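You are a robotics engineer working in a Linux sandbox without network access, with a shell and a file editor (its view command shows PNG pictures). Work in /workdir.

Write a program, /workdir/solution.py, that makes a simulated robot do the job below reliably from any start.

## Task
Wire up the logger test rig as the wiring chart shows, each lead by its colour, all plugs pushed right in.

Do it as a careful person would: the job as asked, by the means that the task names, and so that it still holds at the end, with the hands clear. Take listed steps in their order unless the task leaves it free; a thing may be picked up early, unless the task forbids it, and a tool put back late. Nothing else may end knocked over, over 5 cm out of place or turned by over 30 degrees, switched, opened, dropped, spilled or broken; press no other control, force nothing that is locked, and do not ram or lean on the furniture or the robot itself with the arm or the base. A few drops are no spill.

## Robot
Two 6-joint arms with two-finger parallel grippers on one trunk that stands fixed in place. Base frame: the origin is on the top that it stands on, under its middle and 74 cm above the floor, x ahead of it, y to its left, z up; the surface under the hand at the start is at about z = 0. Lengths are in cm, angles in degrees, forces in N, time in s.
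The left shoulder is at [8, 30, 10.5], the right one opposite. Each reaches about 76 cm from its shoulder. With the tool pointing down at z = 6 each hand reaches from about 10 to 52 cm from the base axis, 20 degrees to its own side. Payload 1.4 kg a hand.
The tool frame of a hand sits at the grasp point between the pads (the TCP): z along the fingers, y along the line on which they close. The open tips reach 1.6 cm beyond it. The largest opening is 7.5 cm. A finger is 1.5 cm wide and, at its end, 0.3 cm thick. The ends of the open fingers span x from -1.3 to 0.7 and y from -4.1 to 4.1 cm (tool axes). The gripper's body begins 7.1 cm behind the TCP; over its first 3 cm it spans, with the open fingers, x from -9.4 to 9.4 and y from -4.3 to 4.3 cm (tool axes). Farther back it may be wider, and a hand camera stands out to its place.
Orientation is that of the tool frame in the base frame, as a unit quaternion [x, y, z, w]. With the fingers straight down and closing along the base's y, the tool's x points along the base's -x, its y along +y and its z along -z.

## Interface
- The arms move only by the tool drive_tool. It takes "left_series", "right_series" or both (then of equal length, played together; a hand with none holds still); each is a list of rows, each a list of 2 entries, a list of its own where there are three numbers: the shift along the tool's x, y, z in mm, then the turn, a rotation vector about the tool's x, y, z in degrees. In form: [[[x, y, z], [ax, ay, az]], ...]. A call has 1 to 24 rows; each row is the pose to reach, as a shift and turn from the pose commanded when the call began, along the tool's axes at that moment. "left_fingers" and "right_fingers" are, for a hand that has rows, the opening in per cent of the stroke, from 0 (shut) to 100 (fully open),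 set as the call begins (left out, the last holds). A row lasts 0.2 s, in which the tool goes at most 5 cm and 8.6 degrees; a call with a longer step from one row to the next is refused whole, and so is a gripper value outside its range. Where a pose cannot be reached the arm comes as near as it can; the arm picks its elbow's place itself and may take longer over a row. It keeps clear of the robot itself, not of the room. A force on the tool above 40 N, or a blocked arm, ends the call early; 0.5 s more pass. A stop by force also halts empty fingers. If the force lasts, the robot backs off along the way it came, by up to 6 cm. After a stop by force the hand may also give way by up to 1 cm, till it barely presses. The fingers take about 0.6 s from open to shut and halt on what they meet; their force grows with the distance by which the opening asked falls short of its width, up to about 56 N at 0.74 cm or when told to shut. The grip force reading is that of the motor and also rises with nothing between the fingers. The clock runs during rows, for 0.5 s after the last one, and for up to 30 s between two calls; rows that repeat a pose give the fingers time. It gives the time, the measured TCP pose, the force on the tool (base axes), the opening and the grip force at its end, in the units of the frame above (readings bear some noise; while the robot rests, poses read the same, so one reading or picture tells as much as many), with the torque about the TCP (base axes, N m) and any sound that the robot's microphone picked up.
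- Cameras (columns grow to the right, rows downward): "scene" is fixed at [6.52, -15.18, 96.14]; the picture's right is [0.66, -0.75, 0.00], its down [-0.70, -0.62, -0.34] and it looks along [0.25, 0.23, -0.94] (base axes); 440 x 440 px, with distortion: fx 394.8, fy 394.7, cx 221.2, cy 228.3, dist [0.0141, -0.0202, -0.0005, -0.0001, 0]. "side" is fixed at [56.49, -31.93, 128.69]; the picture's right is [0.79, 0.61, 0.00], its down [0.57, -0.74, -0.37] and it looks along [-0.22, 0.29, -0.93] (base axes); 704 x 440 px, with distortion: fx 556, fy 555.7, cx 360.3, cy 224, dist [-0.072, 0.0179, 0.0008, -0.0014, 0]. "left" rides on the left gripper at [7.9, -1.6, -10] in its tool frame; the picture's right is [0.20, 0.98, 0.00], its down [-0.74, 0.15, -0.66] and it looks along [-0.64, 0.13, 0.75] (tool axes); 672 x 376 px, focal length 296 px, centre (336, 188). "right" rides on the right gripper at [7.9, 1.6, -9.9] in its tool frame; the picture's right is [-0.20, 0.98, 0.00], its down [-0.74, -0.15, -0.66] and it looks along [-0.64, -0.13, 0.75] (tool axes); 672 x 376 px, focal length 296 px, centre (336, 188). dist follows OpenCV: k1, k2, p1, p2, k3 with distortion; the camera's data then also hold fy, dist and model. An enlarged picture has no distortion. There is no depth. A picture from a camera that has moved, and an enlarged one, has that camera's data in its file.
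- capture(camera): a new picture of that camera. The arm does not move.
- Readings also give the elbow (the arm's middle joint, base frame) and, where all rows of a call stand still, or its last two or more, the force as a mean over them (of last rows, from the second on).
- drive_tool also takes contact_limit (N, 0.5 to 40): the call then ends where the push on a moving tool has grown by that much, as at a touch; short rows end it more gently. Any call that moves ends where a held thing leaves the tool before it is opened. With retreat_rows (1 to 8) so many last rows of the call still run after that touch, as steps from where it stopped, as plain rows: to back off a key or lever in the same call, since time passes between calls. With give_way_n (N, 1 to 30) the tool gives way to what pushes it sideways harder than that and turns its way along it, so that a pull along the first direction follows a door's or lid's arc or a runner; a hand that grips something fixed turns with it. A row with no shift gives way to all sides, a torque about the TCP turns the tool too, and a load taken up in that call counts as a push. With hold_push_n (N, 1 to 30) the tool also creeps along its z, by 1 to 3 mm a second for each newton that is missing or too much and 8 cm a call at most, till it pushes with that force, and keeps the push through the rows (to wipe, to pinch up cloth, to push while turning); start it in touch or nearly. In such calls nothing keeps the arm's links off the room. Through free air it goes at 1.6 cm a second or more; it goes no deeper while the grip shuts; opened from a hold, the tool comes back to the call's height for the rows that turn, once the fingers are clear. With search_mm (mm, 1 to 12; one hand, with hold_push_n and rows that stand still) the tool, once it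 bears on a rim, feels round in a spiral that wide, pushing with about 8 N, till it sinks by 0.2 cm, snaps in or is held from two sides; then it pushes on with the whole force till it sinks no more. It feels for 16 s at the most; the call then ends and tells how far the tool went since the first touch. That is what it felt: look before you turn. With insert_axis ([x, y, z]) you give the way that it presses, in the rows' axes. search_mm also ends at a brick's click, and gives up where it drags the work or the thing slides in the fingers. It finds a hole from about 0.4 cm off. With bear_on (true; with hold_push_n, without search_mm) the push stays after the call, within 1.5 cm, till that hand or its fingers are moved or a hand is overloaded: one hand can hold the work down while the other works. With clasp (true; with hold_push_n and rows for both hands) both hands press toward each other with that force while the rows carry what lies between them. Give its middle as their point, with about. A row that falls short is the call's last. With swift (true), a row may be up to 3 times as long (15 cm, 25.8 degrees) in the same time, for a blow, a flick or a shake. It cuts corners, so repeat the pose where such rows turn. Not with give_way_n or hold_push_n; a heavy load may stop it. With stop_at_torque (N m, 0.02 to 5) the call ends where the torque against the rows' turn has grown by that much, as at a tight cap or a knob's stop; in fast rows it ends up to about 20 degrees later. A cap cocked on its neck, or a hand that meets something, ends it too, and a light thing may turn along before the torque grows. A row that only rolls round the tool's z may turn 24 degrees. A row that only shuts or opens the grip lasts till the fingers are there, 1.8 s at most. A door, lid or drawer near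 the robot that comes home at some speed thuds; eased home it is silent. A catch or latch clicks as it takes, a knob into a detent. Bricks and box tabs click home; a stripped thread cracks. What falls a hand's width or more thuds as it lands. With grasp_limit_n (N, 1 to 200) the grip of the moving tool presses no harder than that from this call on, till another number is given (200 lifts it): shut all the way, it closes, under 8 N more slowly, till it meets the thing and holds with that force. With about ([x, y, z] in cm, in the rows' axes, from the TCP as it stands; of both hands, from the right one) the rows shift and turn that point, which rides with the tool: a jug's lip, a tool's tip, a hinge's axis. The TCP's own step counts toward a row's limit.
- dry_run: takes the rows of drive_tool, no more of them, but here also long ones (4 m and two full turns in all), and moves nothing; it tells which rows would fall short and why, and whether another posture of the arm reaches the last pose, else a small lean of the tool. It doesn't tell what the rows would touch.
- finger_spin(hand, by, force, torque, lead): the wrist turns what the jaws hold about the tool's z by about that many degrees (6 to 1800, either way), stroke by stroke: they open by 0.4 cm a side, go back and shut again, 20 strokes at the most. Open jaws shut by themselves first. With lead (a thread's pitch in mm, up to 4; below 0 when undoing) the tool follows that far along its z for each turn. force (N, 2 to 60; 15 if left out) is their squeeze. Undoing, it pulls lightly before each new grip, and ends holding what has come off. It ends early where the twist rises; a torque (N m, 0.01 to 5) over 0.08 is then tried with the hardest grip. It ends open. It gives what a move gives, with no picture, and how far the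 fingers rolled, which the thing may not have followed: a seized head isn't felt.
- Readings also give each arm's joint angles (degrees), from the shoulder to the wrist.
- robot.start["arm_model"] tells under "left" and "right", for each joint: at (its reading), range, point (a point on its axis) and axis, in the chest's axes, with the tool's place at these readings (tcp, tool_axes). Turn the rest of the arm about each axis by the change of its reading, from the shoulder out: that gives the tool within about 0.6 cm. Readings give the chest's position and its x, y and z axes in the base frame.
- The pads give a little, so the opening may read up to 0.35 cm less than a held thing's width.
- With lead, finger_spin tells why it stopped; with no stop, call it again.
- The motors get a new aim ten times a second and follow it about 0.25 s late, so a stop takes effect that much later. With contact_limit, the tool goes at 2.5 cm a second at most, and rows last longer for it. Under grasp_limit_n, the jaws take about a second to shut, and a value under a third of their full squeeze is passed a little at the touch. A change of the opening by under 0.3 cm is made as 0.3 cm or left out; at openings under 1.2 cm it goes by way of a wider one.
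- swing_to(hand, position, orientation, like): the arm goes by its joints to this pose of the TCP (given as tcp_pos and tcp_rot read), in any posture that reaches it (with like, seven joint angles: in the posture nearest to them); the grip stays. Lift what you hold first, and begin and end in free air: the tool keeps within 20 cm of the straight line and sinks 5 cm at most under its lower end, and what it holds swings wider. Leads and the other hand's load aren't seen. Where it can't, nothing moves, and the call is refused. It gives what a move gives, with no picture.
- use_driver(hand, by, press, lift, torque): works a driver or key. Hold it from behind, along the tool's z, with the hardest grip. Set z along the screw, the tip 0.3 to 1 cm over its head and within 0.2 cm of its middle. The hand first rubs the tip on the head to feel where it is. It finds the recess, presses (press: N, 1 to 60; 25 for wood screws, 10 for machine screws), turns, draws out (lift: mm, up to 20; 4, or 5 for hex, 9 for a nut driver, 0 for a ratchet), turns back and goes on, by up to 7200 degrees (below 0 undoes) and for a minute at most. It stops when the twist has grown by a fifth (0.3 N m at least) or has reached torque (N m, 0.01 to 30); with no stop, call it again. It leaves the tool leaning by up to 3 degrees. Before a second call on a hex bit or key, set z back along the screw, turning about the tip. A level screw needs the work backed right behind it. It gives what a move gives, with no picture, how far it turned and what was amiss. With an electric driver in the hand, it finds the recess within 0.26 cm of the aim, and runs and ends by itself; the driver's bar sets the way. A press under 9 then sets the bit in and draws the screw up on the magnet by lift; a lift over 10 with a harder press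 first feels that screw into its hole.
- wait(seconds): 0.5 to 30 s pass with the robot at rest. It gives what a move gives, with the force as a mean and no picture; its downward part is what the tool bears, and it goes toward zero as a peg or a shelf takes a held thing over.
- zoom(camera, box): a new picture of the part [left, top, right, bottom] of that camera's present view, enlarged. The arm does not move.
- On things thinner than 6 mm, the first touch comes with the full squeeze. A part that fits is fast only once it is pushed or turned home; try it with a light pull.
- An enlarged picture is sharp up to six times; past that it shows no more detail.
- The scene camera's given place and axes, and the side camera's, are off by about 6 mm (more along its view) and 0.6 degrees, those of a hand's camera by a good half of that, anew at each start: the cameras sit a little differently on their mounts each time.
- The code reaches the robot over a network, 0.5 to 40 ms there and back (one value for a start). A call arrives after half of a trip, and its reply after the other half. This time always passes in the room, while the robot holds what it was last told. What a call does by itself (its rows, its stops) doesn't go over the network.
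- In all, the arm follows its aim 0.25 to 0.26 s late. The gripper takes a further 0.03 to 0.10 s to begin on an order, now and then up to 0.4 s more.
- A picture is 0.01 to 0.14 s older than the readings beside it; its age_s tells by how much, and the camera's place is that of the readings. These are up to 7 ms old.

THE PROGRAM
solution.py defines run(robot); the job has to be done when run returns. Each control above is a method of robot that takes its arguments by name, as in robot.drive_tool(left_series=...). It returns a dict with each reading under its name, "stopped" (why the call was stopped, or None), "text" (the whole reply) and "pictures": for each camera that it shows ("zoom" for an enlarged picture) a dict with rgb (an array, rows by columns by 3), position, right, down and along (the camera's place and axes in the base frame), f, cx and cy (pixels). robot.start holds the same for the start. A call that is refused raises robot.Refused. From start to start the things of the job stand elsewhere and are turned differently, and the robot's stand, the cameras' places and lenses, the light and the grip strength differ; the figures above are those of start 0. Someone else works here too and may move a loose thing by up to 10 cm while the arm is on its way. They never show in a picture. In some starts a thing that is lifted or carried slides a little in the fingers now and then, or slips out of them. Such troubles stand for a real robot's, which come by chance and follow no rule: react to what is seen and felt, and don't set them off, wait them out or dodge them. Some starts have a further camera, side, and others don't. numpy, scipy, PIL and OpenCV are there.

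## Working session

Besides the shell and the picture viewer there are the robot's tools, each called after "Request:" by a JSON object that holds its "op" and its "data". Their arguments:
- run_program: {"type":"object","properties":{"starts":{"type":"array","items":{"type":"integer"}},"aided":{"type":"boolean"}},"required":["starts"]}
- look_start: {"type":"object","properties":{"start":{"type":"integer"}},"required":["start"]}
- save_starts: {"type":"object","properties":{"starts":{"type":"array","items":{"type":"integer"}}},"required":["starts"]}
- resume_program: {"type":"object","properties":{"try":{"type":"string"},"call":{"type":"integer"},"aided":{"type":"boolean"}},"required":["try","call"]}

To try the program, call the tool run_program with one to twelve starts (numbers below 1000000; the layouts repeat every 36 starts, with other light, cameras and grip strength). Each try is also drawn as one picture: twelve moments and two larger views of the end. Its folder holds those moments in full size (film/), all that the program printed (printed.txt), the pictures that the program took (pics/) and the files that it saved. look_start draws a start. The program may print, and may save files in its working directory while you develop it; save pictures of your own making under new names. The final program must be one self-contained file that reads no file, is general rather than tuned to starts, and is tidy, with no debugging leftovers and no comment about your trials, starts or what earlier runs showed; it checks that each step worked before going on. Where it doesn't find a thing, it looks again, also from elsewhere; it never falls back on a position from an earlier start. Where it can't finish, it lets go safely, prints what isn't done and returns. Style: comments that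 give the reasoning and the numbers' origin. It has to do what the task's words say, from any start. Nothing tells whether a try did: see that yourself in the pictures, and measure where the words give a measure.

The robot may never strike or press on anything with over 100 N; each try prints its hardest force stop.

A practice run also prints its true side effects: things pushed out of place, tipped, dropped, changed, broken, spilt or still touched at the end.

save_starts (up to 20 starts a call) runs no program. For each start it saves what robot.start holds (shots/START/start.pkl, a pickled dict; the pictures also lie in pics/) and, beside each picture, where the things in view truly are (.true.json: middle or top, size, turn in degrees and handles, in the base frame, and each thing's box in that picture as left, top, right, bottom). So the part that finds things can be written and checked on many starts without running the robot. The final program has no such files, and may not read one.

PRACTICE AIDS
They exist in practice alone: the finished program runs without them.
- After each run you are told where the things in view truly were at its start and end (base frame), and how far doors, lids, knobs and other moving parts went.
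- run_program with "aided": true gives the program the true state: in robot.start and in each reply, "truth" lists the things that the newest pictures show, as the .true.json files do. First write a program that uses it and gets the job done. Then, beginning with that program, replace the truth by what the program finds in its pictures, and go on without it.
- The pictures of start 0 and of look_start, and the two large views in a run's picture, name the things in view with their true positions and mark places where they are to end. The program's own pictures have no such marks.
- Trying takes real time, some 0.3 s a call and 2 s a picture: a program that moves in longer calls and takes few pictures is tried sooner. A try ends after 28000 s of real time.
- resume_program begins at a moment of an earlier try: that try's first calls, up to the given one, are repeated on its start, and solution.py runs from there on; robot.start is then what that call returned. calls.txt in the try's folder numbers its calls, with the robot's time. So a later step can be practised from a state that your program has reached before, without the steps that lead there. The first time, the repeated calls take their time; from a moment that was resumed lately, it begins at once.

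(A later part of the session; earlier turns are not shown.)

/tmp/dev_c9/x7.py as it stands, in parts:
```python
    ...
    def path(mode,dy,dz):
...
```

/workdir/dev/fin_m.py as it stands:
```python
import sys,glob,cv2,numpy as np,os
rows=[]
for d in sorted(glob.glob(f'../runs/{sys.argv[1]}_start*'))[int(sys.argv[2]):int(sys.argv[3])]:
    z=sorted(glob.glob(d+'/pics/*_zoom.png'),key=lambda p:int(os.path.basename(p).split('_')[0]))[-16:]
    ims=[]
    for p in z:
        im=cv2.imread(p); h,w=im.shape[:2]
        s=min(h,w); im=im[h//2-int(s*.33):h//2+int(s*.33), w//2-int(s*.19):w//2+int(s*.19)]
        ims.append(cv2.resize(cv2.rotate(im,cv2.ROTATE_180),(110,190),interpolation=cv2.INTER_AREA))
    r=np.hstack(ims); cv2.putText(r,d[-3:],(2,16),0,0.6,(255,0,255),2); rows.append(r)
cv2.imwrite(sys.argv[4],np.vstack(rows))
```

View /workdir/runs/057_start367/film.png

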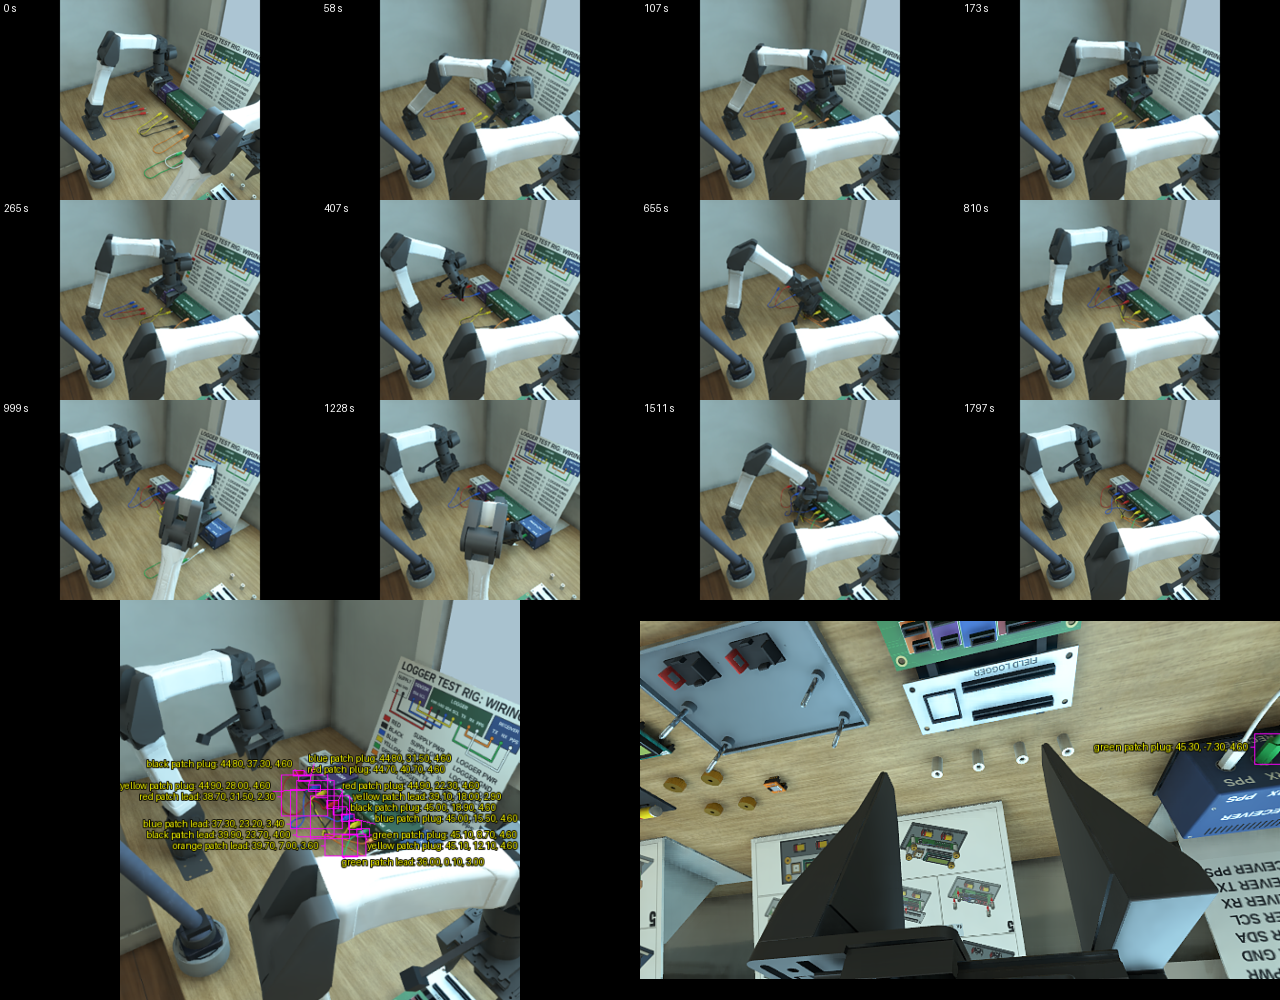

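View /workdir/dev/v/c.png

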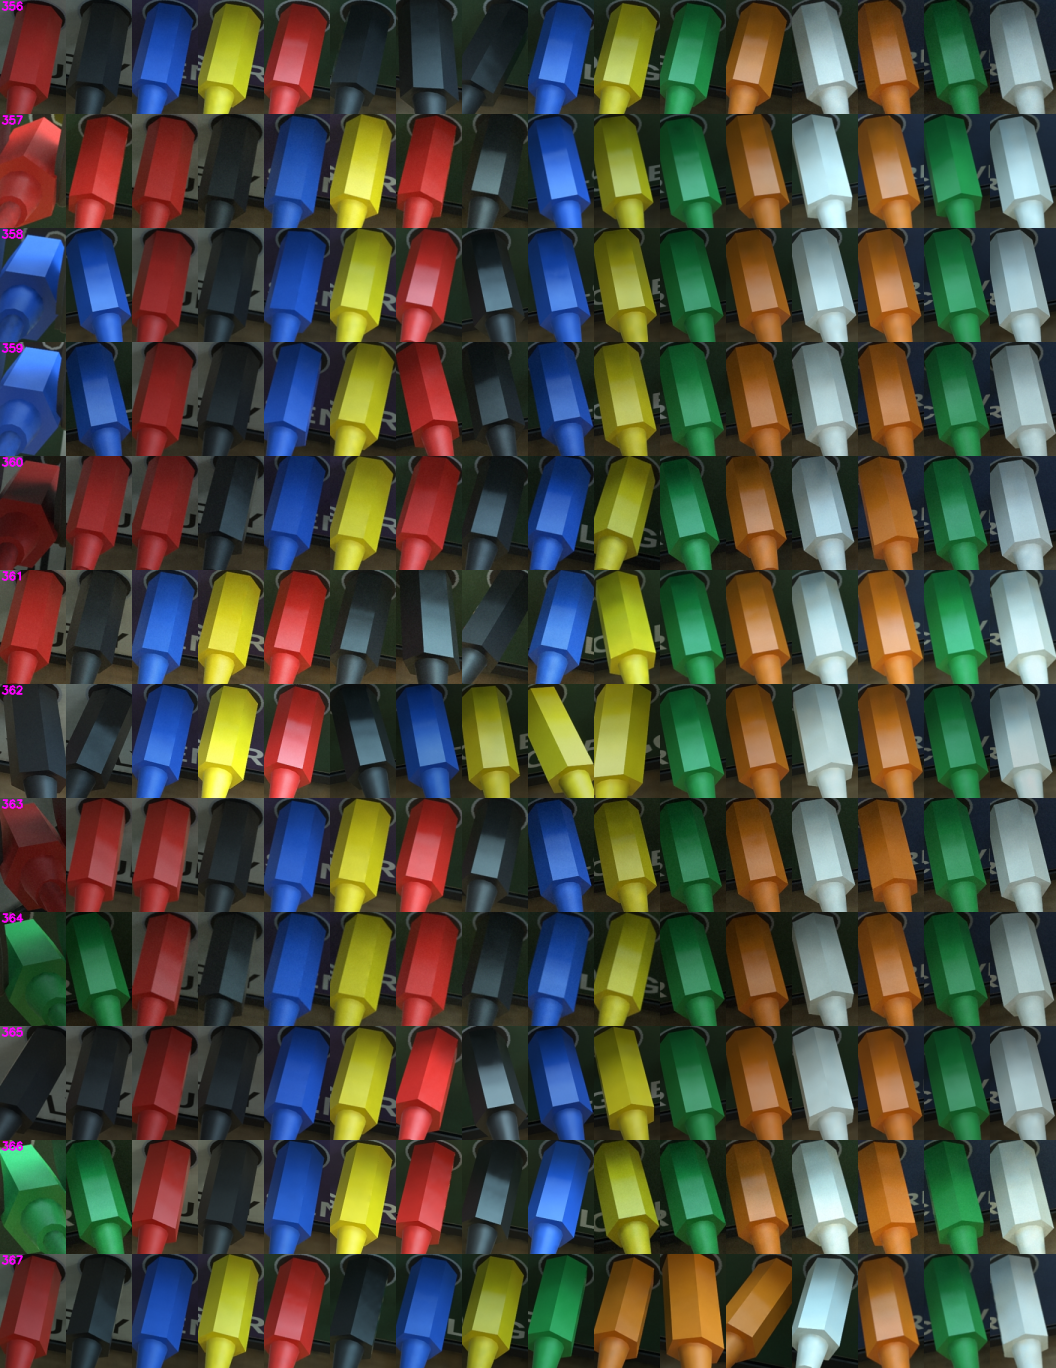

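Request:
{"op": "run_program", "data": {"starts": [344,345,346,347,348,349,350,351,352,353,354,355], "aided": false}}

```text
start 344: the program ran to its end; ended at 913 s after 898 calls; force stops 0; side effects: none; picture: runs/058_start344/film.png
truly, at the start (base frame, cm): red patch lead middle [24.2, 25.7, 0.3]; red patch plug middle [34.3, 28.3, 0.6], turned -86.0 degrees; red patch plug middle [34.5, 24.3, 0.6], turned -87.0 degrees; black patch lead middle [27.2, 10.6, 0.3]; black patch plug middle [37.4, 13.1, 0.6], turned -87.0 degrees; black patch plug middle [37.6, 9.1, 0.6], turned -87.0 degrees; blue patch lead middle [27.6, 37.7, 0.3]; blue patch plug middle [37.7, 40.5, 0.6], turned -86.0 degrees; blue patch plug middle [38.0, 36.5, 0.6], turned -86.0 degrees; yellow patch lead middle [30.8, 24.4, 0.4]; yellow patch plug middle [41.2, 24.7, 0.6], turned -99.0 degrees; yellow patch plug middle [40.7, 20.8, 0.6], turned -100.0 degrees; green patch lead middle [22.6, -13.5, 0.3]; green patch plug middle [33.1, -13.7, 0.6], turned -102.0 degrees; green patch plug middle [32.2, -17.7, 0.6], turned -102.0 degrees; orange patch lead middle [27.0, -0.2, 0.3]
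truly, at the end (base frame, cm): red patch lead middle [36.2, 28.6, 2.2]; red patch plug middle [44.6, 37.4, 4.6], turned -89.0 degrees; red patch plug middle [44.9, 19.0, 4.6], turned -89.0 degrees; black patch lead middle [36.2, 23.4, 2.8]; black patch plug middle [44.7, 34.0, 4.6], turned -89.0 degrees; black patch plug middle [44.9, 15.6, 4.6], turned -89.0 degrees; blue patch lead middle [35.9, 21.3, 3.8]; blue patch plug middle [44.9, 12.2, 4.6], turned -90.0 degrees; blue patch plug middle [44.8, 28.2, 4.6], turned -89.0 degrees; yellow patch lead middle [36.0, 18.9, 3.2]; yellow patch plug middle [44.8, 24.8, 4.6], turned -89.0 degrees; yellow patch plug middle [45.0, 8.8, 4.6], turned -90.0 degrees; green patch lead middle [37.1, -2.6, 3.4]; green patch plug middle [45.2, -10.6, 4.6], turned -90.0 degrees; green patch plug middle [45.0, 5.4, 4.6], turned -89.0 degrees; orange patch lead middle [35.2, -2.6, 2.6]
All 14 plugs are right in.

start 345: the program ran to its end; ended at 873 s after 861 calls; force stops 0; side effects: none; picture: runs/058_start345/film.png
truly, at the start (base frame, cm): red patch lead middle [27.7, 27.5, 0.4]; red patch plug middle [38.0, 29.6, 0.6], turned -87.0 degrees; red patch plug middle [37.9, 25.6, 0.6], turned -90.0 degrees; black patch lead middle [28.9, 10.8, 0.3]; black patch plug middle [39.3, 12.5, 0.6], turned -92.0 degrees; black patch plug middle [39.2, 8.5, 0.6], turned -92.0 degrees; blue patch lead middle [24.5, 30.3, 0.3]; blue patch plug middle [31.6, 38.4, 0.6], turned -53.0 degrees; blue patch plug middle [32.9, 35.6, 0.6], turned -45.0 degrees; yellow patch lead middle [27.1, 21.5, 0.3]; yellow patch plug middle [37.6, 22.0, 0.6], turned -98.0 degrees; yellow patch plug middle [37.0, 18.1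, 0.6], turned -98.0 degrees; green patch lead middle [29.5, -19.2, 0.3]; green patch plug middle [39.8, -17.6, 0.6], turned -87.0 degrees; green patch plug middle [39.8, -21.6, 0.6], turned -94.0 degrees; orange patch lead middle [27.3, 1.4, 0.3]
truly, at the end (base frame, cm): red patch lead middle [34.3, 24.7, 2.7]; red patch plug middle [43.0, 34.7, 4.6], turned -89.0 degrees; red patch plug middle [43.1, 16.3, 4.6], turned -90.0 degrees; black patch lead middle [35.5, 19.7, 2.8]; black patch plug middle [43.0, 31.3, 4.6], turned -89.0 degrees; black patch plug middle [43.1, 12.9, 4.6], turned -90.0 degrees; blue patch lead middle [35.6, 18.0, 3.3]; blue patch plug middle [43.0, 25.5, 4.6], turned -90.0 degrees; blue patch plug middle [43.1, 9.5, 4.6], turned -90.0 degrees; yellow patch lead middle [33.9, 14.7, 2.3]; yellow patch plug middle [43.0, 22.1, 4.6], turned -90.0 degrees; yellow patch plug middle [43.1, 6.1, 4.6], turned -90.0 degrees; green patch lead middle [34.7, -5.9, 2.9]; green patch plug middle [43.1, -13.3, 4.6], turned -90.0 degrees; green patch plug middle [43.1, 2.7, 4.6], turned -89.0 degrees; orange patch lead middle [33.2, -4.9, 2.5]
All 14 plugs are right in.

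start 346: the program ran to its end; ended at 913 s after 904 calls; force stops 0; side effects: none; picture: runs/058_start346/film.png
truly, at the start (base frame, cm): red patch lead middle [28.7, 22.7, 0.3]; red patch plug middle [39.3, 23.6, 0.6], turned -103.0 degrees; red patch plug middle [38.4, 19.7, 0.6], turned -103.0 degrees; black patch lead middle [26.1, 5.5, 0.3]; black patch plug middle [36.4, 7.8, 0.6], turned -88.0 degrees; black patch plug middle [36.5, 3.8, 0.6], turned -88.0 degrees; blue patch lead middle [22.5, 27.5, 0.3]; blue patch plug middle [32.9, 29.4, 0.6], turned -91.0 degrees; blue patch plug middle [32.8, 25.4, 0.6], turned -91.0 degrees; yellow patch lead middle [28.4, 13.6, 0.3]; yellow patch plug middle [38.6, 16.2, 0.6], turned -87.0 degrees; yellow patch plug middle [38.8, 12.2, 0.6], turned -87.0 degrees; green patch lead middle [25.9, -22.4, 0.3]; green patch plug middle [35.3, -17.7, 0.6], turned -74.0 degrees; green patch plug middle [36.3, -21.5, 0.6], turned -74.0 degrees; orange patch lead middle [25.3, -5.0, 0.3]
truly, at the end (base frame, cm): red patch lead middle [34.1, 23.6, 2.6]; red patch plug middle [42.7, 33.6, 4.6], turned -88.0 degrees; red patch plug middle [43.3, 15.2, 4.6], turned -88.0 degrees; black patch lead middle [35.0, 20.6, 3.2]; black patch plug middle [43.5, 11.9, 4.6], turned -88.0 degrees; black patch plug middle [42.8, 30.2, 4.6], turned -87.0 degrees; blue patch lead middle [34.6, 18.6, 3.1]; blue patch plug middle [43.0, 24.4, 4.6], turned -88.0 degrees; blue patch plug middle [43.6, 8.5, 4.6], turned -88.0 degrees; yellow patch lead middle [34.2, 12.7, 2.4]; yellow patch plug middle [43.1, 21.0, 4.6], turned -88.0 degrees; yellow patch plug middle [43.7, 5.1, 4.6], turned -88.0 degrees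; green patch lead middle [35.8, -6.7, 3.7]; green patch plug middle [44.5, -14.3, 4.6], turned -88.0 degrees; green patch plug middle [43.9, 1.6, 4.6], turned -88.0 degrees; orange patch lead middle [34.4, -7.0, 2.4]
All 14 plugs are right in.

start 347: the program ran to its end; ended at 961 s after 935 calls; force stops 0; side effects: none; picture: runs/058_start347/film.png
truly, at the start (base frame, cm): red patch lead middle [28.3, 33.6, 0.3]; red patch plug middle [38.7, 34.5, 0.6], turned -96.0 degrees; red patch plug middle [38.3, 30.5, 0.6], turned -96.0 degrees; black patch lead middle [28.5, 14.7, 0.4]; black patch plug middle [39.2, 16.1, 0.6], turned -88.0 degrees; black patch plug middle [38.4, 12.7, 0.6], turned -90.0 degrees; blue patch lead middle [34.3, 41.9, 0.3]; blue patch plug middle [43.9, 46.3, 0.6], turned -77.0 degrees; blue patch plug middle [44.8, 42.4, 0.6], turned -77.0 degrees; yellow patch lead middle [28.7, 17.8, 0.3]; yellow patch plug middle [36.4, 24.9, 0.6], turned -60.0 degrees; yellow patch plug middle [38.5, 21.5, 0.6], turned -56.0 degrees; green patch lead middle [28.7, -13.9, 0.3]; green patch plug middle [38.3, -9.5, 0.6], turned -77.0 degrees; green patch plug middle [39.3, -13.4, 0.6], turned -77.0 degrees; orange patch lead middle [28.6, 7.5, 0.3]
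truly, at the end (base frame, cm): red patch lead middle [34.0, 27.0, 2.5]; red patch plug middle [43.0, 36.2, 4.6], turned -90.0 degrees; red patch plug middle [42.8, 17.8, 4.6], turned -91.0 degrees; black patch lead middle [38.1, 25.9, 3.5]; black patch plug middle [42.8, 14.4, 4.6], turned 88.0 degrees; black patch plug middle [42.9, 32.7, 4.6], turned 90.0 degrees; blue patch lead middle [34.4, 19.2, 3.8]; blue patch plug middle [42.8, 11.0, 4.6], turned -90.0 degrees; blue patch plug middle [42.9, 27.0, 4.6], turned -91.0 degrees; yellow patch lead middle [33.6, 15.6, 2.4]; yellow patch plug middle [42.9, 23.6, 4.6], turned -90.0 degrees; yellow patch plug middle [42.8, 7.6, 4.6], turned -91.0 degrees; green patch lead middle [33.6, -4.9, 2.6]; green patch plug middle [42.7, 4.1, 4.6], turned -90.0 degrees; green patch plug middle [42.6, -11.8, 4.6], turned -90.0 degrees; orange patch lead middle [33.5, -2.6, 2.7]
All 14 plugs are right in.

start 348: the program ran to its end; ended at 955 s after 895 calls; force stops 0; side effects: none; picture: runs/058_start348/film.png
truly, at the start (base frame, cm): red patch lead middle [18.8, 15.2, 0.3]; red patch plug middle [28.7, 18.6, 0.6], turned -82.0 degrees; red patch plug middle [29.2, 14.6, 0.6], turned -82.0 degrees; black patch lead middle [25.3, -2.8, 0.3]; black patch plug middle [35.1, 0.8, 0.6], turned -81.0 degrees; black patch plug middle [35.8, -3.1, 0.6], turned -81.0 degrees; blue patch lead middle [20.2, 31.4, 0.3]; blue patch plug middle [30.7, 30.7, 0.6], turned -105.0 degrees; blue patch plug middle [29.7, 26.8, 0.6], turned -105.0 degrees; yellow patch lead middle [25.0, 7.4, 0.3]; yellow patch plug middle [35.3, 9.2, 0.6], turned -91.0 degrees; yellow patch plug middle [35.2, 5.2, 0.6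], turned -91.0 degrees; green patch lead middle [24.5, -27.0, 0.3]; green patch plug middle [34.0, -22.5, 0.6], turned -76.0 degrees; green patch plug middle [35.0, -26.4, 0.6], turned -76.0 degrees; orange patch lead middle [23.8, -9.1, 0.3]
truly, at the end (base frame, cm): red patch lead middle [30.8, 16.6, 2.5]; red patch plug middle [39.6, 25.5, 4.6], turned -90.0 degrees; red patch plug middle [39.7, 7.1, 4.6], turned -90.0 degrees; black patch lead middle [34.4, 14.8, 3.6]; black patch plug middle [39.6, 22.1, 4.6], turned -89.0 degrees; black patch plug middle [39.7, 3.8, 4.6], turned -91.0 degrees; blue patch lead middle [31.6, 8.3, 3.3]; blue patch plug middle [39.7, 0.3, 4.6], turned -90.0 degrees; blue patch plug middle [39.6, 16.3, 4.6], turned -90.0 degrees; yellow patch lead middle [30.5, 5.4, 2.3]; yellow patch plug middle [39.6, 12.9, 4.6], turned -89.0 degrees; yellow patch plug middle [39.7, -3.1, 4.6], turned -90.0 degrees; green patch lead middle [30.5, -15.2, 2.9]; green patch plug middle [39.8, -6.5, 4.6], turned -89.0 degrees; green patch plug middle [39.8, -22.5, 4.6], turned -90.0 degrees; orange patch lead middle [29.9, -14.7, 2.5]
All 14 plugs are right in.

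start 349: the program ran to its end; ended at 1030 s after 1011 calls; force stops 0; side effects: none; picture: runs/058_start349/film.png
truly, at the start (base frame, cm): red patch lead middle [27.9, 22.1, 0.3]; red patch plug middle [38.0, 25.0, 0.6], turned -85.0 degrees; red patch plug middle [38.4, 21.0, 0.6], turned -85.0 degrees; black patch lead middle [25.2, 8.7, 0.3]; black patch plug middle [35.5, 6.7, 0.6], turned -108.0 degrees; black patch plug middle [34.0, 3.0, 0.6], turned -113.0 degrees; blue patch lead middle [36.9, 31.0, 0.3]; blue patch plug middle [44.6, 38.2, 0.6], turned -58.0 degrees; blue patch plug middle [46.7, 34.8, 0.6], turned -58.0 degrees; yellow patch lead middle [25.9, 16.1, 0.3]; yellow patch plug middle [36.2, 17.5, 0.6], turned -89.0 degrees; yellow patch plug middle [36.1, 13.6, 0.6], turned -95.0 degrees; green patch lead middle [19.2, -16.8, 0.3]; green patch plug middle [29.7, -15.9, 0.6], turned -96.0 degrees; green patch plug middle [29.2, -19.9, 0.6], turned -96.0 degrees; orange patch lead middle [27.3, -3.6, 0.3]
truly, at the end (base frame, cm): red patch lead middle [35.7, 18.7, 2.6]; red patch plug middle [44.9, 27.5, 4.6], turned -91.0 degrees; red patch plug middle [44.4, 9.2, 4.6], turned -92.0 degrees; black patch lead middle [37.2, 15.2, 3.1]; black patch plug middle [44.4, 5.8, 4.6], turned -92.0 degrees; black patch plug middle [44.8, 24.1, 4.6], turned -91.0 degrees; blue patch lead middle [36.2, 10.7, 3.5]; blue patch plug middle [44.3, 2.3, 4.6], turned -92.0 degrees; blue patch plug middle [44.7, 18.3, 4.6], turned -91.0 degrees; yellow patch lead middle [35.1, 7.2, 2.4]; yellow patch plug middle [44.6, 14.9, 4.6], turned -91.0 degrees; yellow patch plug middle [44.2, -1.0, 4.6], turned -92.0 degrees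; green patch lead middle [34.6, -13.2, 2.7]; green patch plug middle [44.1, -4.5, 4.6], turned -91.0 degrees; green patch plug middle [43.7, -20.5, 4.6], turned -91.0 degrees; orange patch lead middle [34.0, -12.3, 2.5]
Setback with green: stopped in row 3 (right hand): the held thing left the tool; the commanded pose is now the measured one
Setback with green: stopped in row 3 (right hand): the held thing left the tool; the commanded pose is now the measured one
All 14 plugs are right in.

start 350: the program ran to its end; ended at 930 s after 886 calls; force stops 0; side effects: none; picture: runs/058_start350/film.png
truly, at the start (base frame, cm): red patch lead middle [25.3, 16.6, 0.3]; red patch plug middle [35.3, 19.7, 0.6], turned -85.0 degrees; red patch plug middle [35.8, 15.7, 0.6], turned -85.0 degrees; black patch lead middle [22.6, 2.0, 0.3]; black patch plug middle [33.1, 1.2, 0.6], turned -105.0 degrees; black patch plug middle [32.0, -2.7, 0.6], turned -105.0 degrees; blue patch lead middle [37.3, 25.4, 0.3]; blue patch plug middle [44.3, 33.2, 0.6], turned -53.0 degrees; blue patch plug middle [46.7, 30.0, 0.6], turned -53.0 degrees; yellow patch lead middle [22.3, 13.1, 0.4]; yellow patch plug middle [32.7, 10.6, 0.6], turned -109.0 degrees; yellow patch plug middle [31.0, 8.0, 0.6], turned -111.0 degrees; green patch lead middle [24.3, -31.3, 0.3]; green patch plug middle [33.0, -25.4, 0.6], turned -66.0 degrees; green patch plug middle [34.6, -29.0, 0.6], turned -66.0 degrees; orange patch lead middle [23.9, -10.1, 0.3]
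truly, at the end (base frame, cm): red patch lead middle [31.2, 13.1, 2.5]; red patch plug middle [40.1, 21.7, 4.6], turned -91.0 degrees; red patch plug middle [39.8, 3.3, 4.6], turned -91.0 degrees; black patch lead middle [32.6, 9.1, 2.9]; black patch plug middle [39.7, -0.1, 4.6], turned -91.0 degrees; black patch plug middle [40.0, 18.3, 4.6], turned -90.0 degrees; blue patch lead middle [31.4, 4.8, 3.6]; blue patch plug middle [39.7, -3.5, 4.6], turned -91.0 degrees; blue patch plug middle [39.9, 12.5, 4.6], turned -91.0 degrees; yellow patch lead middle [30.6, 2.4, 2.8]; yellow patch plug middle [39.9, 9.1, 4.6], turned -91.0 degrees; yellow patch plug middle [39.6, -6.9, 4.6], turned -92.0 degrees; green patch lead middle [30.3, -19.1, 2.6]; green patch plug middle [39.6, -10.3, 4.6], turned -90.0 degrees; green patch plug middle [39.3, -26.3, 4.6], turned -91.0 degrees; orange patch lead middle [30.4, -17.8, 2.6]
All 14 plugs are right in.

start 351: the program ran to its end; ended at 930 s after 869 calls; force stops 0; side effects: none; picture: runs/058_start351/film.png
truly, at the start (base frame, cm): red patch lead middle [20.6, 18.7, 0.3]; red patch plug middle [31.1, 19.8, 0.6], turned -95.0 degrees; red patch plug middle [30.7, 15.8, 0.6], turned -95.0 degrees; black patch lead middle [23.0, 3.1, 0.3]; black patch plug middle [33.5, 2.5, 0.6], turned -104.0 degrees; black patch plug middle [32.6, -1.4, 0.6], turned -104.0 degrees; blue patch lead middle [22.3, 30.0, 0.3]; blue patch plug middle [32.7, 31.2, 0.6], turned -95.0 degrees; blue patch plug middle [32.4, 27.2, 0.6], turned -95.0 degrees; yellow patch lead middle [22.6, 9.5, 0.3]; yellow patch plug middle [32.8, 11.7, 0.6], turned -89.0 degrees; yellow patch plug middle [32.9, 7.7,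 0.6], turned -89.0 degrees; green patch lead middle [21.0, -29.2, 0.3]; green patch plug middle [30.2, -24.1, 0.6], turned -72.0 degrees; green patch plug middle [31.4, -28.0, 0.6], turned -72.0 degrees; orange patch lead middle [22.1, -4.1, 0.3]
truly, at the end (base frame, cm): red patch lead middle [29.0, 13.5, 2.6]; red patch plug middle [37.6, 22.4, 4.6], turned -89.0 degrees; red patch plug middle [38.0, 4.0, 4.6], turned -89.0 degrees; black patch lead middle [30.5, 9.5, 2.9]; black patch plug middle [38.0, 0.6, 4.6], turned -89.0 degrees; black patch plug middle [37.7, 19.0, 4.6], turned -88.0 degrees; blue patch lead middle [29.8, 5.2, 3.2]; blue patch plug middle [38.1, -2.8, 4.6], turned -89.0 degrees; blue patch plug middle [37.8, 13.2, 4.6], turned -89.0 degrees; yellow patch lead middle [28.8, 2.8, 2.7]; yellow patch plug middle [37.9, 9.8, 4.6], turned -89.0 degrees; yellow patch plug middle [38.1, -6.1, 4.6], turned -89.0 degrees; green patch lead middle [30.1, -19.6, 3.2]; green patch plug middle [38.2, -9.6, 4.6], turned -89.0 degrees; green patch plug middle [38.5, -25.6, 4.6], turned -89.0 degrees; orange patch lead middle [30.0, -19.4, 3.3]
All 14 plugs are right in.

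start 352: the program ran to its end; ended at 817 s after 814 calls; force stops 0; side effects: none; picture: runs/058_start352/film.png
truly, at the start (base frame, cm): red patch lead middle [22.5, 14.7, 0.3]; red patch plug middle [32.6, 17.7, 0.6], turned -85.0 degrees; red patch plug middle [32.9, 13.7, 0.6], turned -85.0 degrees; black patch lead middle [19.2, -1.4, 0.3]; black patch plug middle [29.0, 2.2, 0.6], turned -81.0 degrees; black patch plug middle [29.7, -1.7, 0.6], turned -81.0 degrees; blue patch lead middle [18.5, 29.1, 0.3]; blue patch plug middle [29.0, 27.6, 0.6], turned -110.0 degrees; blue patch plug middle [27.6, 23.8, 0.6], turned -110.0 degrees; yellow patch lead middle [23.9, 8.4, 0.3]; yellow patch plug middle [34.1, 10.4, 0.6], turned -90.0 degrees; yellow patch plug middle [34.1, 6.4, 0.6], turned -90.0 degrees; green patch lead middle [23.1, -28.9, 0.3]; green patch plug middle [33.1, -25.5, 0.6], turned -82.0 degrees; green patch plug middle [33.6, -29.5, 0.6], turned -82.0 degrees; orange patch lead middle [22.1, -7.4, 0.3]
truly, at the end (base frame, cm): red patch lead middle [29.8, 16.8, 2.4]; red patch plug middle [38.7, 26.5, 4.6], turned -91.0 degrees; red patch plug middle [38.3, 8.1, 4.6], turned -91.0 degrees; black patch lead middle [29.5, 14.8, 2.6]; black patch plug middle [38.6, 23.1, 4.6], turned -91.0 degrees; black patch plug middle [38.2, 4.7, 4.6], turned -92.0 degrees; blue patch lead middle [30.4, 9.3, 3.2]; blue patch plug middle [38.2, 1.3, 4.6], turned -91.0 degrees; blue patch plug middle [38.5, 17.3, 4.6], turned -91.0 degrees; yellow patch lead middle [29.1, 5.7, 2.3]; yellow patch plug middle [38.4, 13.9, 4.6], turned -91.0 degrees; yellow patch plug middle [38.1, -2.1, 4.6], turned -91.0 degrees;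 green patch lead middle [28.5, -13.2, 2.9]; green patch plug middle [38.1, -5.5, 4.6], turned -91.0 degrees; green patch plug middle [37.7, -21.5, 4.6], turned -91.0 degrees; orange patch lead middle [28.0, -13.6, 2.5]
All 14 plugs are right in.

start 353: the program ran to its end; ended at 1423 s after 1357 calls; force stops 0; side effects: none; picture: runs/058_start353/film.png
truly, at the start (base frame, cm): red patch lead middle [29.5, 16.5, 0.3]; red patch plug middle [39.9, 18.1, 0.6], turned -93.0 degrees; red patch plug middle [39.7, 14.1, 0.6], turned -93.0 degrees; black patch lead middle [28.6, 0.9, 0.3]; black patch plug middle [39.1, 1.0, 0.6], turned -101.0 degrees; black patch plug middle [38.4, -2.9, 0.6], turned -101.0 degrees; blue patch lead middle [31.7, 36.0, 0.3]; blue patch plug middle [41.8, 33.0, 0.6], turned -118.0 degrees; blue patch plug middle [39.9, 29.4, 0.6], turned -118.0 degrees; yellow patch lead middle [29.3, 10.6, 0.3]; yellow patch plug middle [39.8, 10.1, 0.6], turned -104.0 degrees; yellow patch plug middle [38.8, 6.2, 0.6], turned -104.0 degrees; green patch lead middle [27.0, -24.0, 0.4]; green patch plug middle [37.6, -24.9, 0.6], turned -105.0 degrees; green patch plug middle [36.4, -28.6, 0.6], turned -102.0 degrees; orange patch lead middle [27.3, -10.4, 0.3]
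truly, at the end (base frame, cm): red patch lead middle [35.7, 14.2, 2.5]; red patch plug middle [44.8, 23.2, 4.6], turned -91.0 degrees; red patch plug middle [44.3, 4.8, 4.6], turned -92.0 degrees; black patch lead middle [41.3, 5.4, 4.4]; black patch plug middle [44.7, 19.7, 4.6], turned -89.0 degrees; black patch plug middle [44.2, 1.3, 4.6], turned -90.0 degrees; blue patch lead middle [36.1, 6.3, 3.2]; blue patch plug middle [44.1, -2.0, 4.6], turned -92.0 degrees; blue patch plug middle [44.5, 14.0, 4.6], turned -91.0 degrees; yellow patch lead middle [35.1, 3.5, 2.3]; yellow patch plug middle [44.4, 10.6, 4.6], turned -92.0 degrees; yellow patch plug middle [44.0, -5.3, 4.6], turned -95.0 degrees; green patch lead middle [36.8, -16.4, 4.2]; green patch plug middle [43.5, -24.8, 4.6], turned 89.0 degrees; green patch plug middle [43.9, -8.9, 4.6], turned 90.0 degrees; orange patch lead middle [34.8, -16.4, 2.3]
Setback with yellow: stopped in row 3 (left hand): the held thing left the tool; the commanded pose is now the measured one
Setback with red: stopped in row 3 (left hand): the held thing left the tool; the commanded pose is now the measured one
All 14 plugs are right in.

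start 354: the program ran to its end; ended at 872 s after 855 calls; force stops 0; side effects: none; picture: runs/058_start354/film.png
truly, at the start (base frame, cm): red patch lead middle [25.1, 25.9, 0.3]; red patch plug middle [35.2, 28.9, 0.6], turned -84.0 degrees; red patch plug middle [35.5, 24.9, 0.6], turned -84.0 degrees; black patch lead middle [26.5, 7.6, 0.3]; black patch plug middle [36.4, 11.4, 0.6], turned -78.0 degrees; black patch plug middle [37.0, 7.4, 0.6], turned -84.0 degrees; blue patch lead middle [23.8, 36.1, 0.3]; blue patch plug middle [33.7, 39.9, 0.6], turned -80.0 degrees; blue patch plug middle [34.3, 36.0, 0.6], turned -80.0 degrees; yellow patch lead middle [25.8, 16.4, 0.3]; yellow patch plug middle [35.3, 20.8, 0.6], turned -76.0 degrees; yellow patch plug middle [36.3, 16.9, 0.6], turned -76.0 degrees; green patch lead middle [20.7, -14.4, 0.3]; green patch plug middle [31.2, -13.7, 0.6], turned -97.0 degrees; green patch plug middle [30.7, -17.7, 0.6], turned -97.0 degrees; orange patch lead middle [26.2, 0.8, 0.3]
truly, at the end (base frame, cm): red patch lead middle [34.4, 29.2, 2.4]; red patch plug middle [42.7, 38.8, 4.6], turned -86.0 degrees; red patch plug middle [43.8, 20.5, 4.6], turned -87.0 degrees; black patch lead middle [36.4, 25.7, 3.0]; black patch plug middle [44.0, 17.1, 4.6], turned -87.0 degrees; black patch plug middle [42.9, 35.4, 4.6], turned -86.0 degrees; blue patch lead middle [34.9, 21.7, 3.5]; blue patch plug middle [44.2, 13.7, 4.6], turned -87.0 degrees; blue patch plug middle [43.2, 29.6, 4.6], turned -86.0 degrees; yellow patch lead middle [34.6, 18.6, 2.6]; yellow patch plug middle [43.4, 26.3, 4.6], turned -87.0 degrees; yellow patch plug middle [44.4, 10.3, 4.6], turned -87.0 degrees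; green patch lead middle [37.1, -1.5, 3.4]; green patch plug middle [45.5, -9.1, 4.6], turned -87.0 degrees; green patch plug middle [44.6, 6.9, 4.6], turned -86.0 degrees; orange patch lead middle [35.2, -1.4, 2.4]
All 14 plugs are right in.

start 355: the program ran to its end; ended at 911 s after 894 calls; force stops 0; side effects: none; picture: runs/058_start355/film.png
truly, at the start (base frame, cm): red patch lead middle [25.9, 32.2, 0.3]; red patch plug middle [36.3, 34.0, 0.6], turned -91.0 degrees; red patch plug middle [36.2, 30.0, 0.6], turned -91.0 degrees; black patch lead middle [23.2, 13.7, 0.3]; black patch plug middle [33.7, 15.9, 0.6], turned -83.0 degrees; black patch plug middle [33.4, 12.5, 0.6], turned -90.0 degrees; blue patch lead middle [23.3, 40.1, 0.3]; blue patch plug middle [33.3, 43.5, 0.6], turned -83.0 degrees; blue patch plug middle [33.8, 39.5, 0.6], turned -83.0 degrees; yellow patch lead middle [25.5, 22.3, 0.3]; yellow patch plug middle [35.3, 26.1, 0.6], turned -80.0 degrees; yellow patch plug middle [36.0, 22.2, 0.6], turned -80.0 degrees; green patch lead middle [26.2, -13.6, 0.3]; green patch plug middle [35.1, -8.1, 0.6], turned -69.0 degrees; green patch plug middle [36.6, -11.8, 0.6], turned -69.0 degrees; orange patch lead middle [20.3, 7.6, 0.3]
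truly, at the end (base frame, cm): red patch lead middle [31.1, 33.7, 2.8]; red patch plug middle [40.2, 42.6, 4.6], turned -90.0 degrees; red patch plug middle [40.0, 24.2, 4.6], turned -91.0 degrees; black patch lead middle [32.9, 30.0, 2.8]; black patch plug middle [40.0, 20.8, 4.6], turned -91.0 degrees; black patch plug middle [40.2, 39.2, 4.6], turned -90.0 degrees; blue patch lead middle [30.7, 25.6, 2.6]; blue patch plug middle [40.1, 33.4, 4.6], turned -91.0 degrees; blue patch plug middle [39.9, 17.4, 4.6], turned -91.0 degrees; yellow patch lead middle [30.7, 22.2, 2.4]; yellow patch plug middle [40.1, 30.0, 4.6], turned -90.0 degrees; yellow patch plug middle [39.9, 14.0, 4.6], turned -91.0 degrees; green patch lead middle [31.1, 2.2, 3.0]; green patch plug middle [39.7, -5.4, 4.6], turned -91.0 degrees; green patch plug middle [39.9, 10.6, 4.6], turned -90.0 degrees; orange patch lead middle [29.8, 3.4, 2.9]
All 14 plugs are right in.
```

```bash
cd /workdir/dev; sed -i 's/\[-16:\]/[-N:]/; s/^rows=\[\]/rows=[]; N=int(sys.argv[5]) if len(sys.argv)>5 else 16/' fin_m.py; python3 fin_m.py 058 0 12 v/a.png 22; python3 -c "
import cv2,numpy as np
cv2.imwrite('v/c.png',cv2.resize(cv2.imread('v/a.png'),None,fx=.58,fy=.58,interpolation=cv2.INTER_AREA))"
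python3 - <<'E'
import glob,os,cv2,numpy as np
z=sorted(glob.glob('../runs/058_start353/pics/*_zoom.png'),key=lambda p:int(os.path.basename(p).split('_')[0]))[-24:]
ims=[]
for p in z:
    im=cv2.imread(p);h,w=im.shape[:2];s=min(h,w)
    im=im[h//2-s//2:h//2+s//2,w//2-int(s*.33):w//2+int(s*.33)]
    im=cv2.resize(cv2.rotate(im,cv2.ROTATE_180),(200,300),interpolation=cv2.INTER_AREA);cv2.putText(im,os.path.basename(p)[:4],(2,16),0,.5,(255,0,255),1);ims.append(im)
cv2.imwrite('v/b.png',np.vstack([np.hstack(ims[i:i+8]) for i in (0,8,16)]))
E
```

```text
(no output)
```

View /workdir/dev/v/c.png

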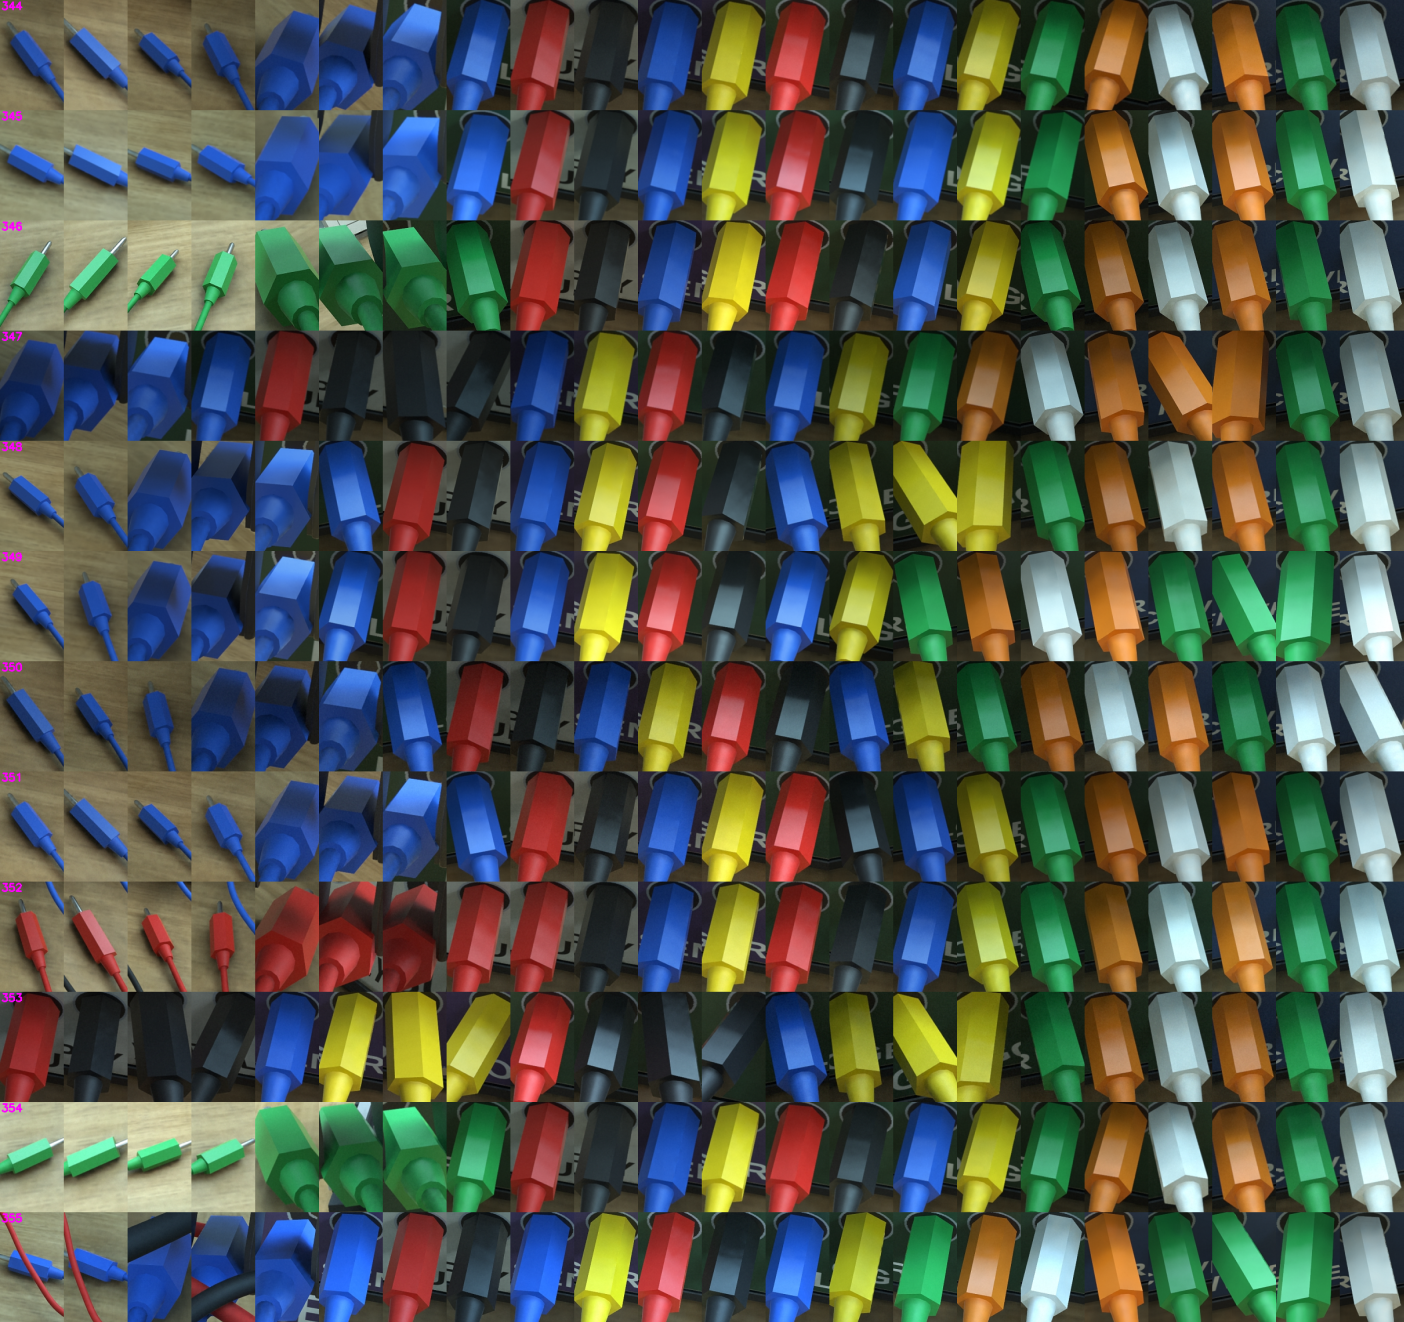

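View /workdir/dev/v/b.png

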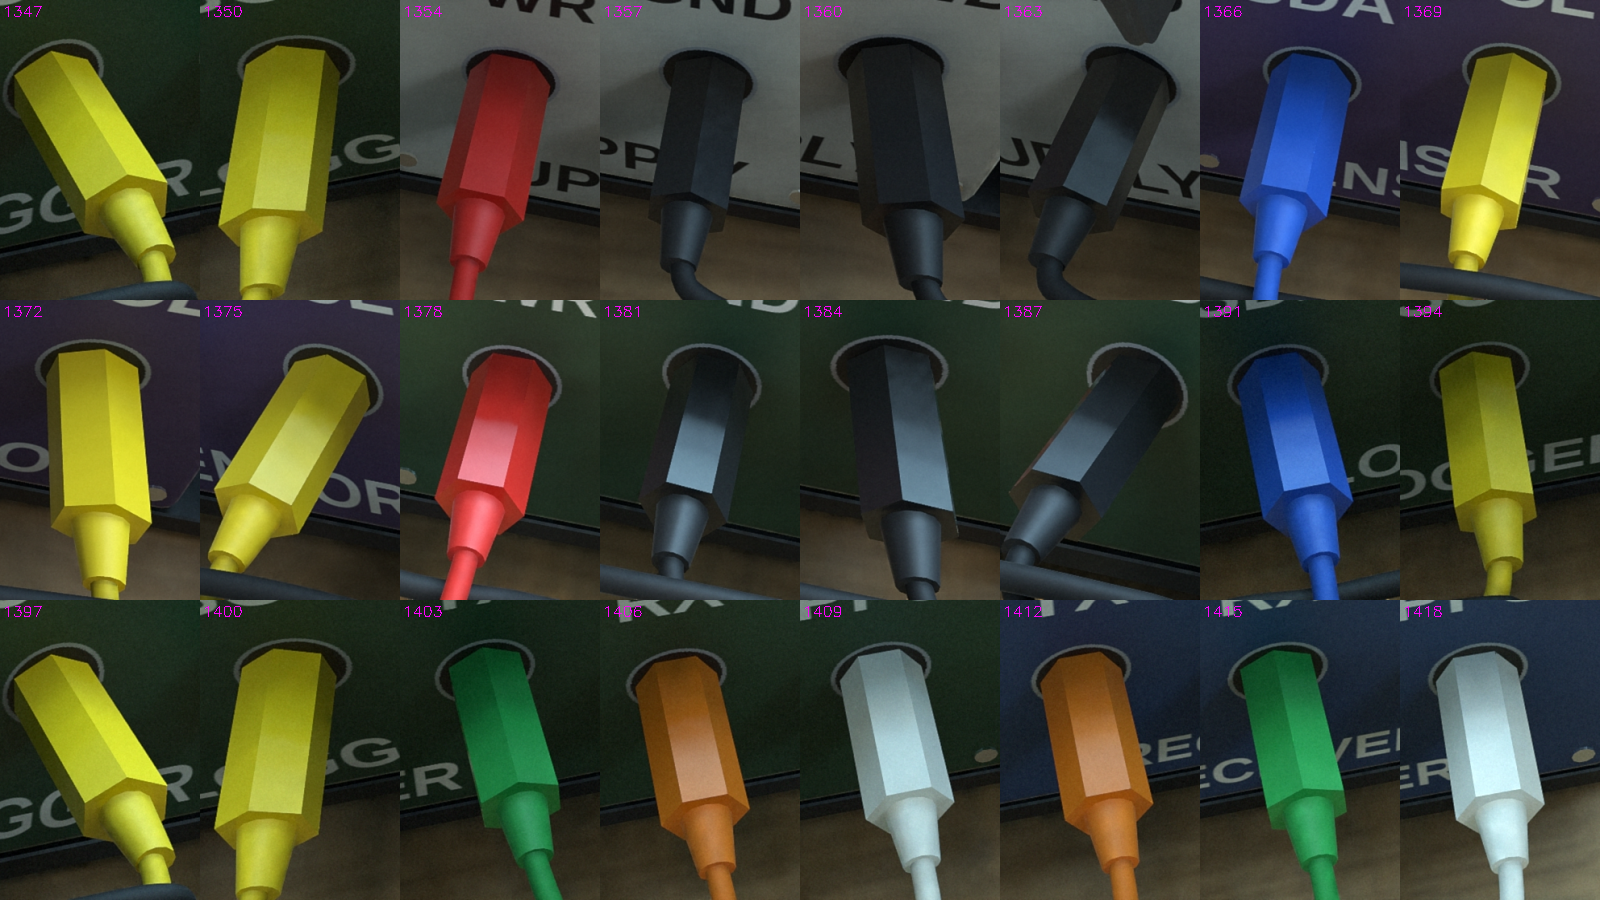

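```bash
cd /workdir/dev; cat > t_low.py <<'E'
import glob,sys,re,collections,numpy as np
for run in sys.argv[1:]:
  for d in sorted(glob.glob(f'../runs/{run}_start*')):
    try: L=open(d+'/notes.txt').read().splitlines()
    except: continue
    last={};prev=None
    for l in L:
        w=l.split()
        if len(w)>6 and w[1]=='inspect':
            s=w[2]+' '+w[3]
            if s!=prev or int(w[0])-pc>4: last[s]=[]
            last[s].append((float(w[4]),float(w[5])));prev=s;pc=int(w[0])
    out={}
    for s,v in last.items():
        b=max(e for _,e in v); dd=np.mean([x for x,e in v if e>b-.1])
        if dd<1.262: out[s]=round(float(dd),3)
    st=int(d.split('start')[1])
    if out: print(run,st,'L%d'%(st%36),out)
E
python3 t_low.py 045 046 050 052 054 055; grep -E " (places|plan|aside|TROUBLE|high|lag)" ../runs/055_start281/notes.txt | sed -e 's/  */ /g' | cut -c1-260 | head -50
```

```text
045 182 L2 {'LOGGER GND': 1.26, 'LOGGER SCL': 1.253}
045 212 L32 {'LOGGER RX': 1.26}
045 223 L7 {'LOGGER PWR': 1.253}
046 227 L11 {'RECEIVER PPS': 1.26}
050 236 L20 {'RECEIVER TX': 1.253, 'LOGGER SCL': 1.26}
050 240 L24 {'LOGGER SCL': 1.257}
050 244 L28 {'SENSOR SCL': 1.257}
050 247 L31 {'SENSOR SDA': 1.257}
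054 261 L9 {'RECEIVER PPS': 1.257}
055 280 L28 {'LOGGER PWR': 1.26}
055 281 L29 {'SUPPLY GND': 1.26, 'SENSOR SCL': 1.23, 'LOGGER SCL': 1.24}
31 places {'red': [[-5.0, 23.0], [-5.0, 19.0]], 'black': [[-5.0, 6.0], [-6.0, 2.0]], 'blue': [[-5.0, 34.0], [-3.0, 38.0]], 'yellow': [[-5.0, 15.0], [-6.0, 11.0]], 'green': [[-6.0, -20.0], [-7.0, -24.0]], 'orange': [[-7.0, -2.0], [-6.0, -6.0]], 'white': [[-10.0
47 plan SUPPLY GND left body [20. 1.2 0. 0. 2.6] 0 cost 1.50 1.54
59 aside [-4.81 9.33 0.6 ] -9.19 1.85
80 plan SUPPLY GND left plugging [35. 1.8 0. 16. 2.6] 2 cost 1.01 1.47
140 plan RECEIVER PPS right plugging [35. 1.8 0. 0. 2.6] 0 cost 0.00 0.00
194 plan LOGGER GND left plugging [35. 1.8 0. 0. 2.6] 0 cost 0.00 0.00
247 plan LOGGER PPS right plugging [35. 1.8 0. 0. 2.6] 0 cost 0.00 0.00
300 plan LOGGER RX right plugging [35. 1.8 0. 0. 2.6] 0 cost 0.00 0.00
354 plan RECEIVER RX right plugging [ 35. 1.8 0. -16. 2.05] 0 cost 1.83 2.49
411 plan RECEIVER TX right plugging [35. 1.8 0. 0. 2.6] 0 cost 0.00 0.00
464 plan LOGGER TX right body [ 0. 1.2 0. 14. 2.6] 2 cost 1.70 3.68
473 aside [ -4.2 -27.43 0.6 ] 0.00 0.72
497 plan LOGGER TX right plugging [35. 1.8 0. 16. 2.6] 0 cost 0.30 1.62
554 plan SENSOR SCL left plugging [35. 1.8 15. 16. 2.57] 0 cost 0.87 2.01
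611 plan LOGGER SCL left plugging [35. 1.8 0. -8. 2.6] -2 cost 0.22 0.56
632 lag 1.22 [-4.91 0.01 8.87]
633 lag 1.00 [-4.91 0.01 7.42]
634 lag 0.89 [-4.91 0.01 5.97]
690 plan LOGGER PWR left plugging [35. 1.8 0. 0. 2.6] 2 cost 0.00 0.00
747 plan SUPPLY PWR left plugging [35. 2.1 0. 0. 2.6] 2 cost 0.10 0.48
799 plan SENSOR SDA left plugging [35. 1.8 0. 0. 2.6] 0 cost 0.00 0.00
859 plan LOGGER SDA left plugging [35. 1.8 0. 0. 2.6] 0 cost 0.00 0.00
```

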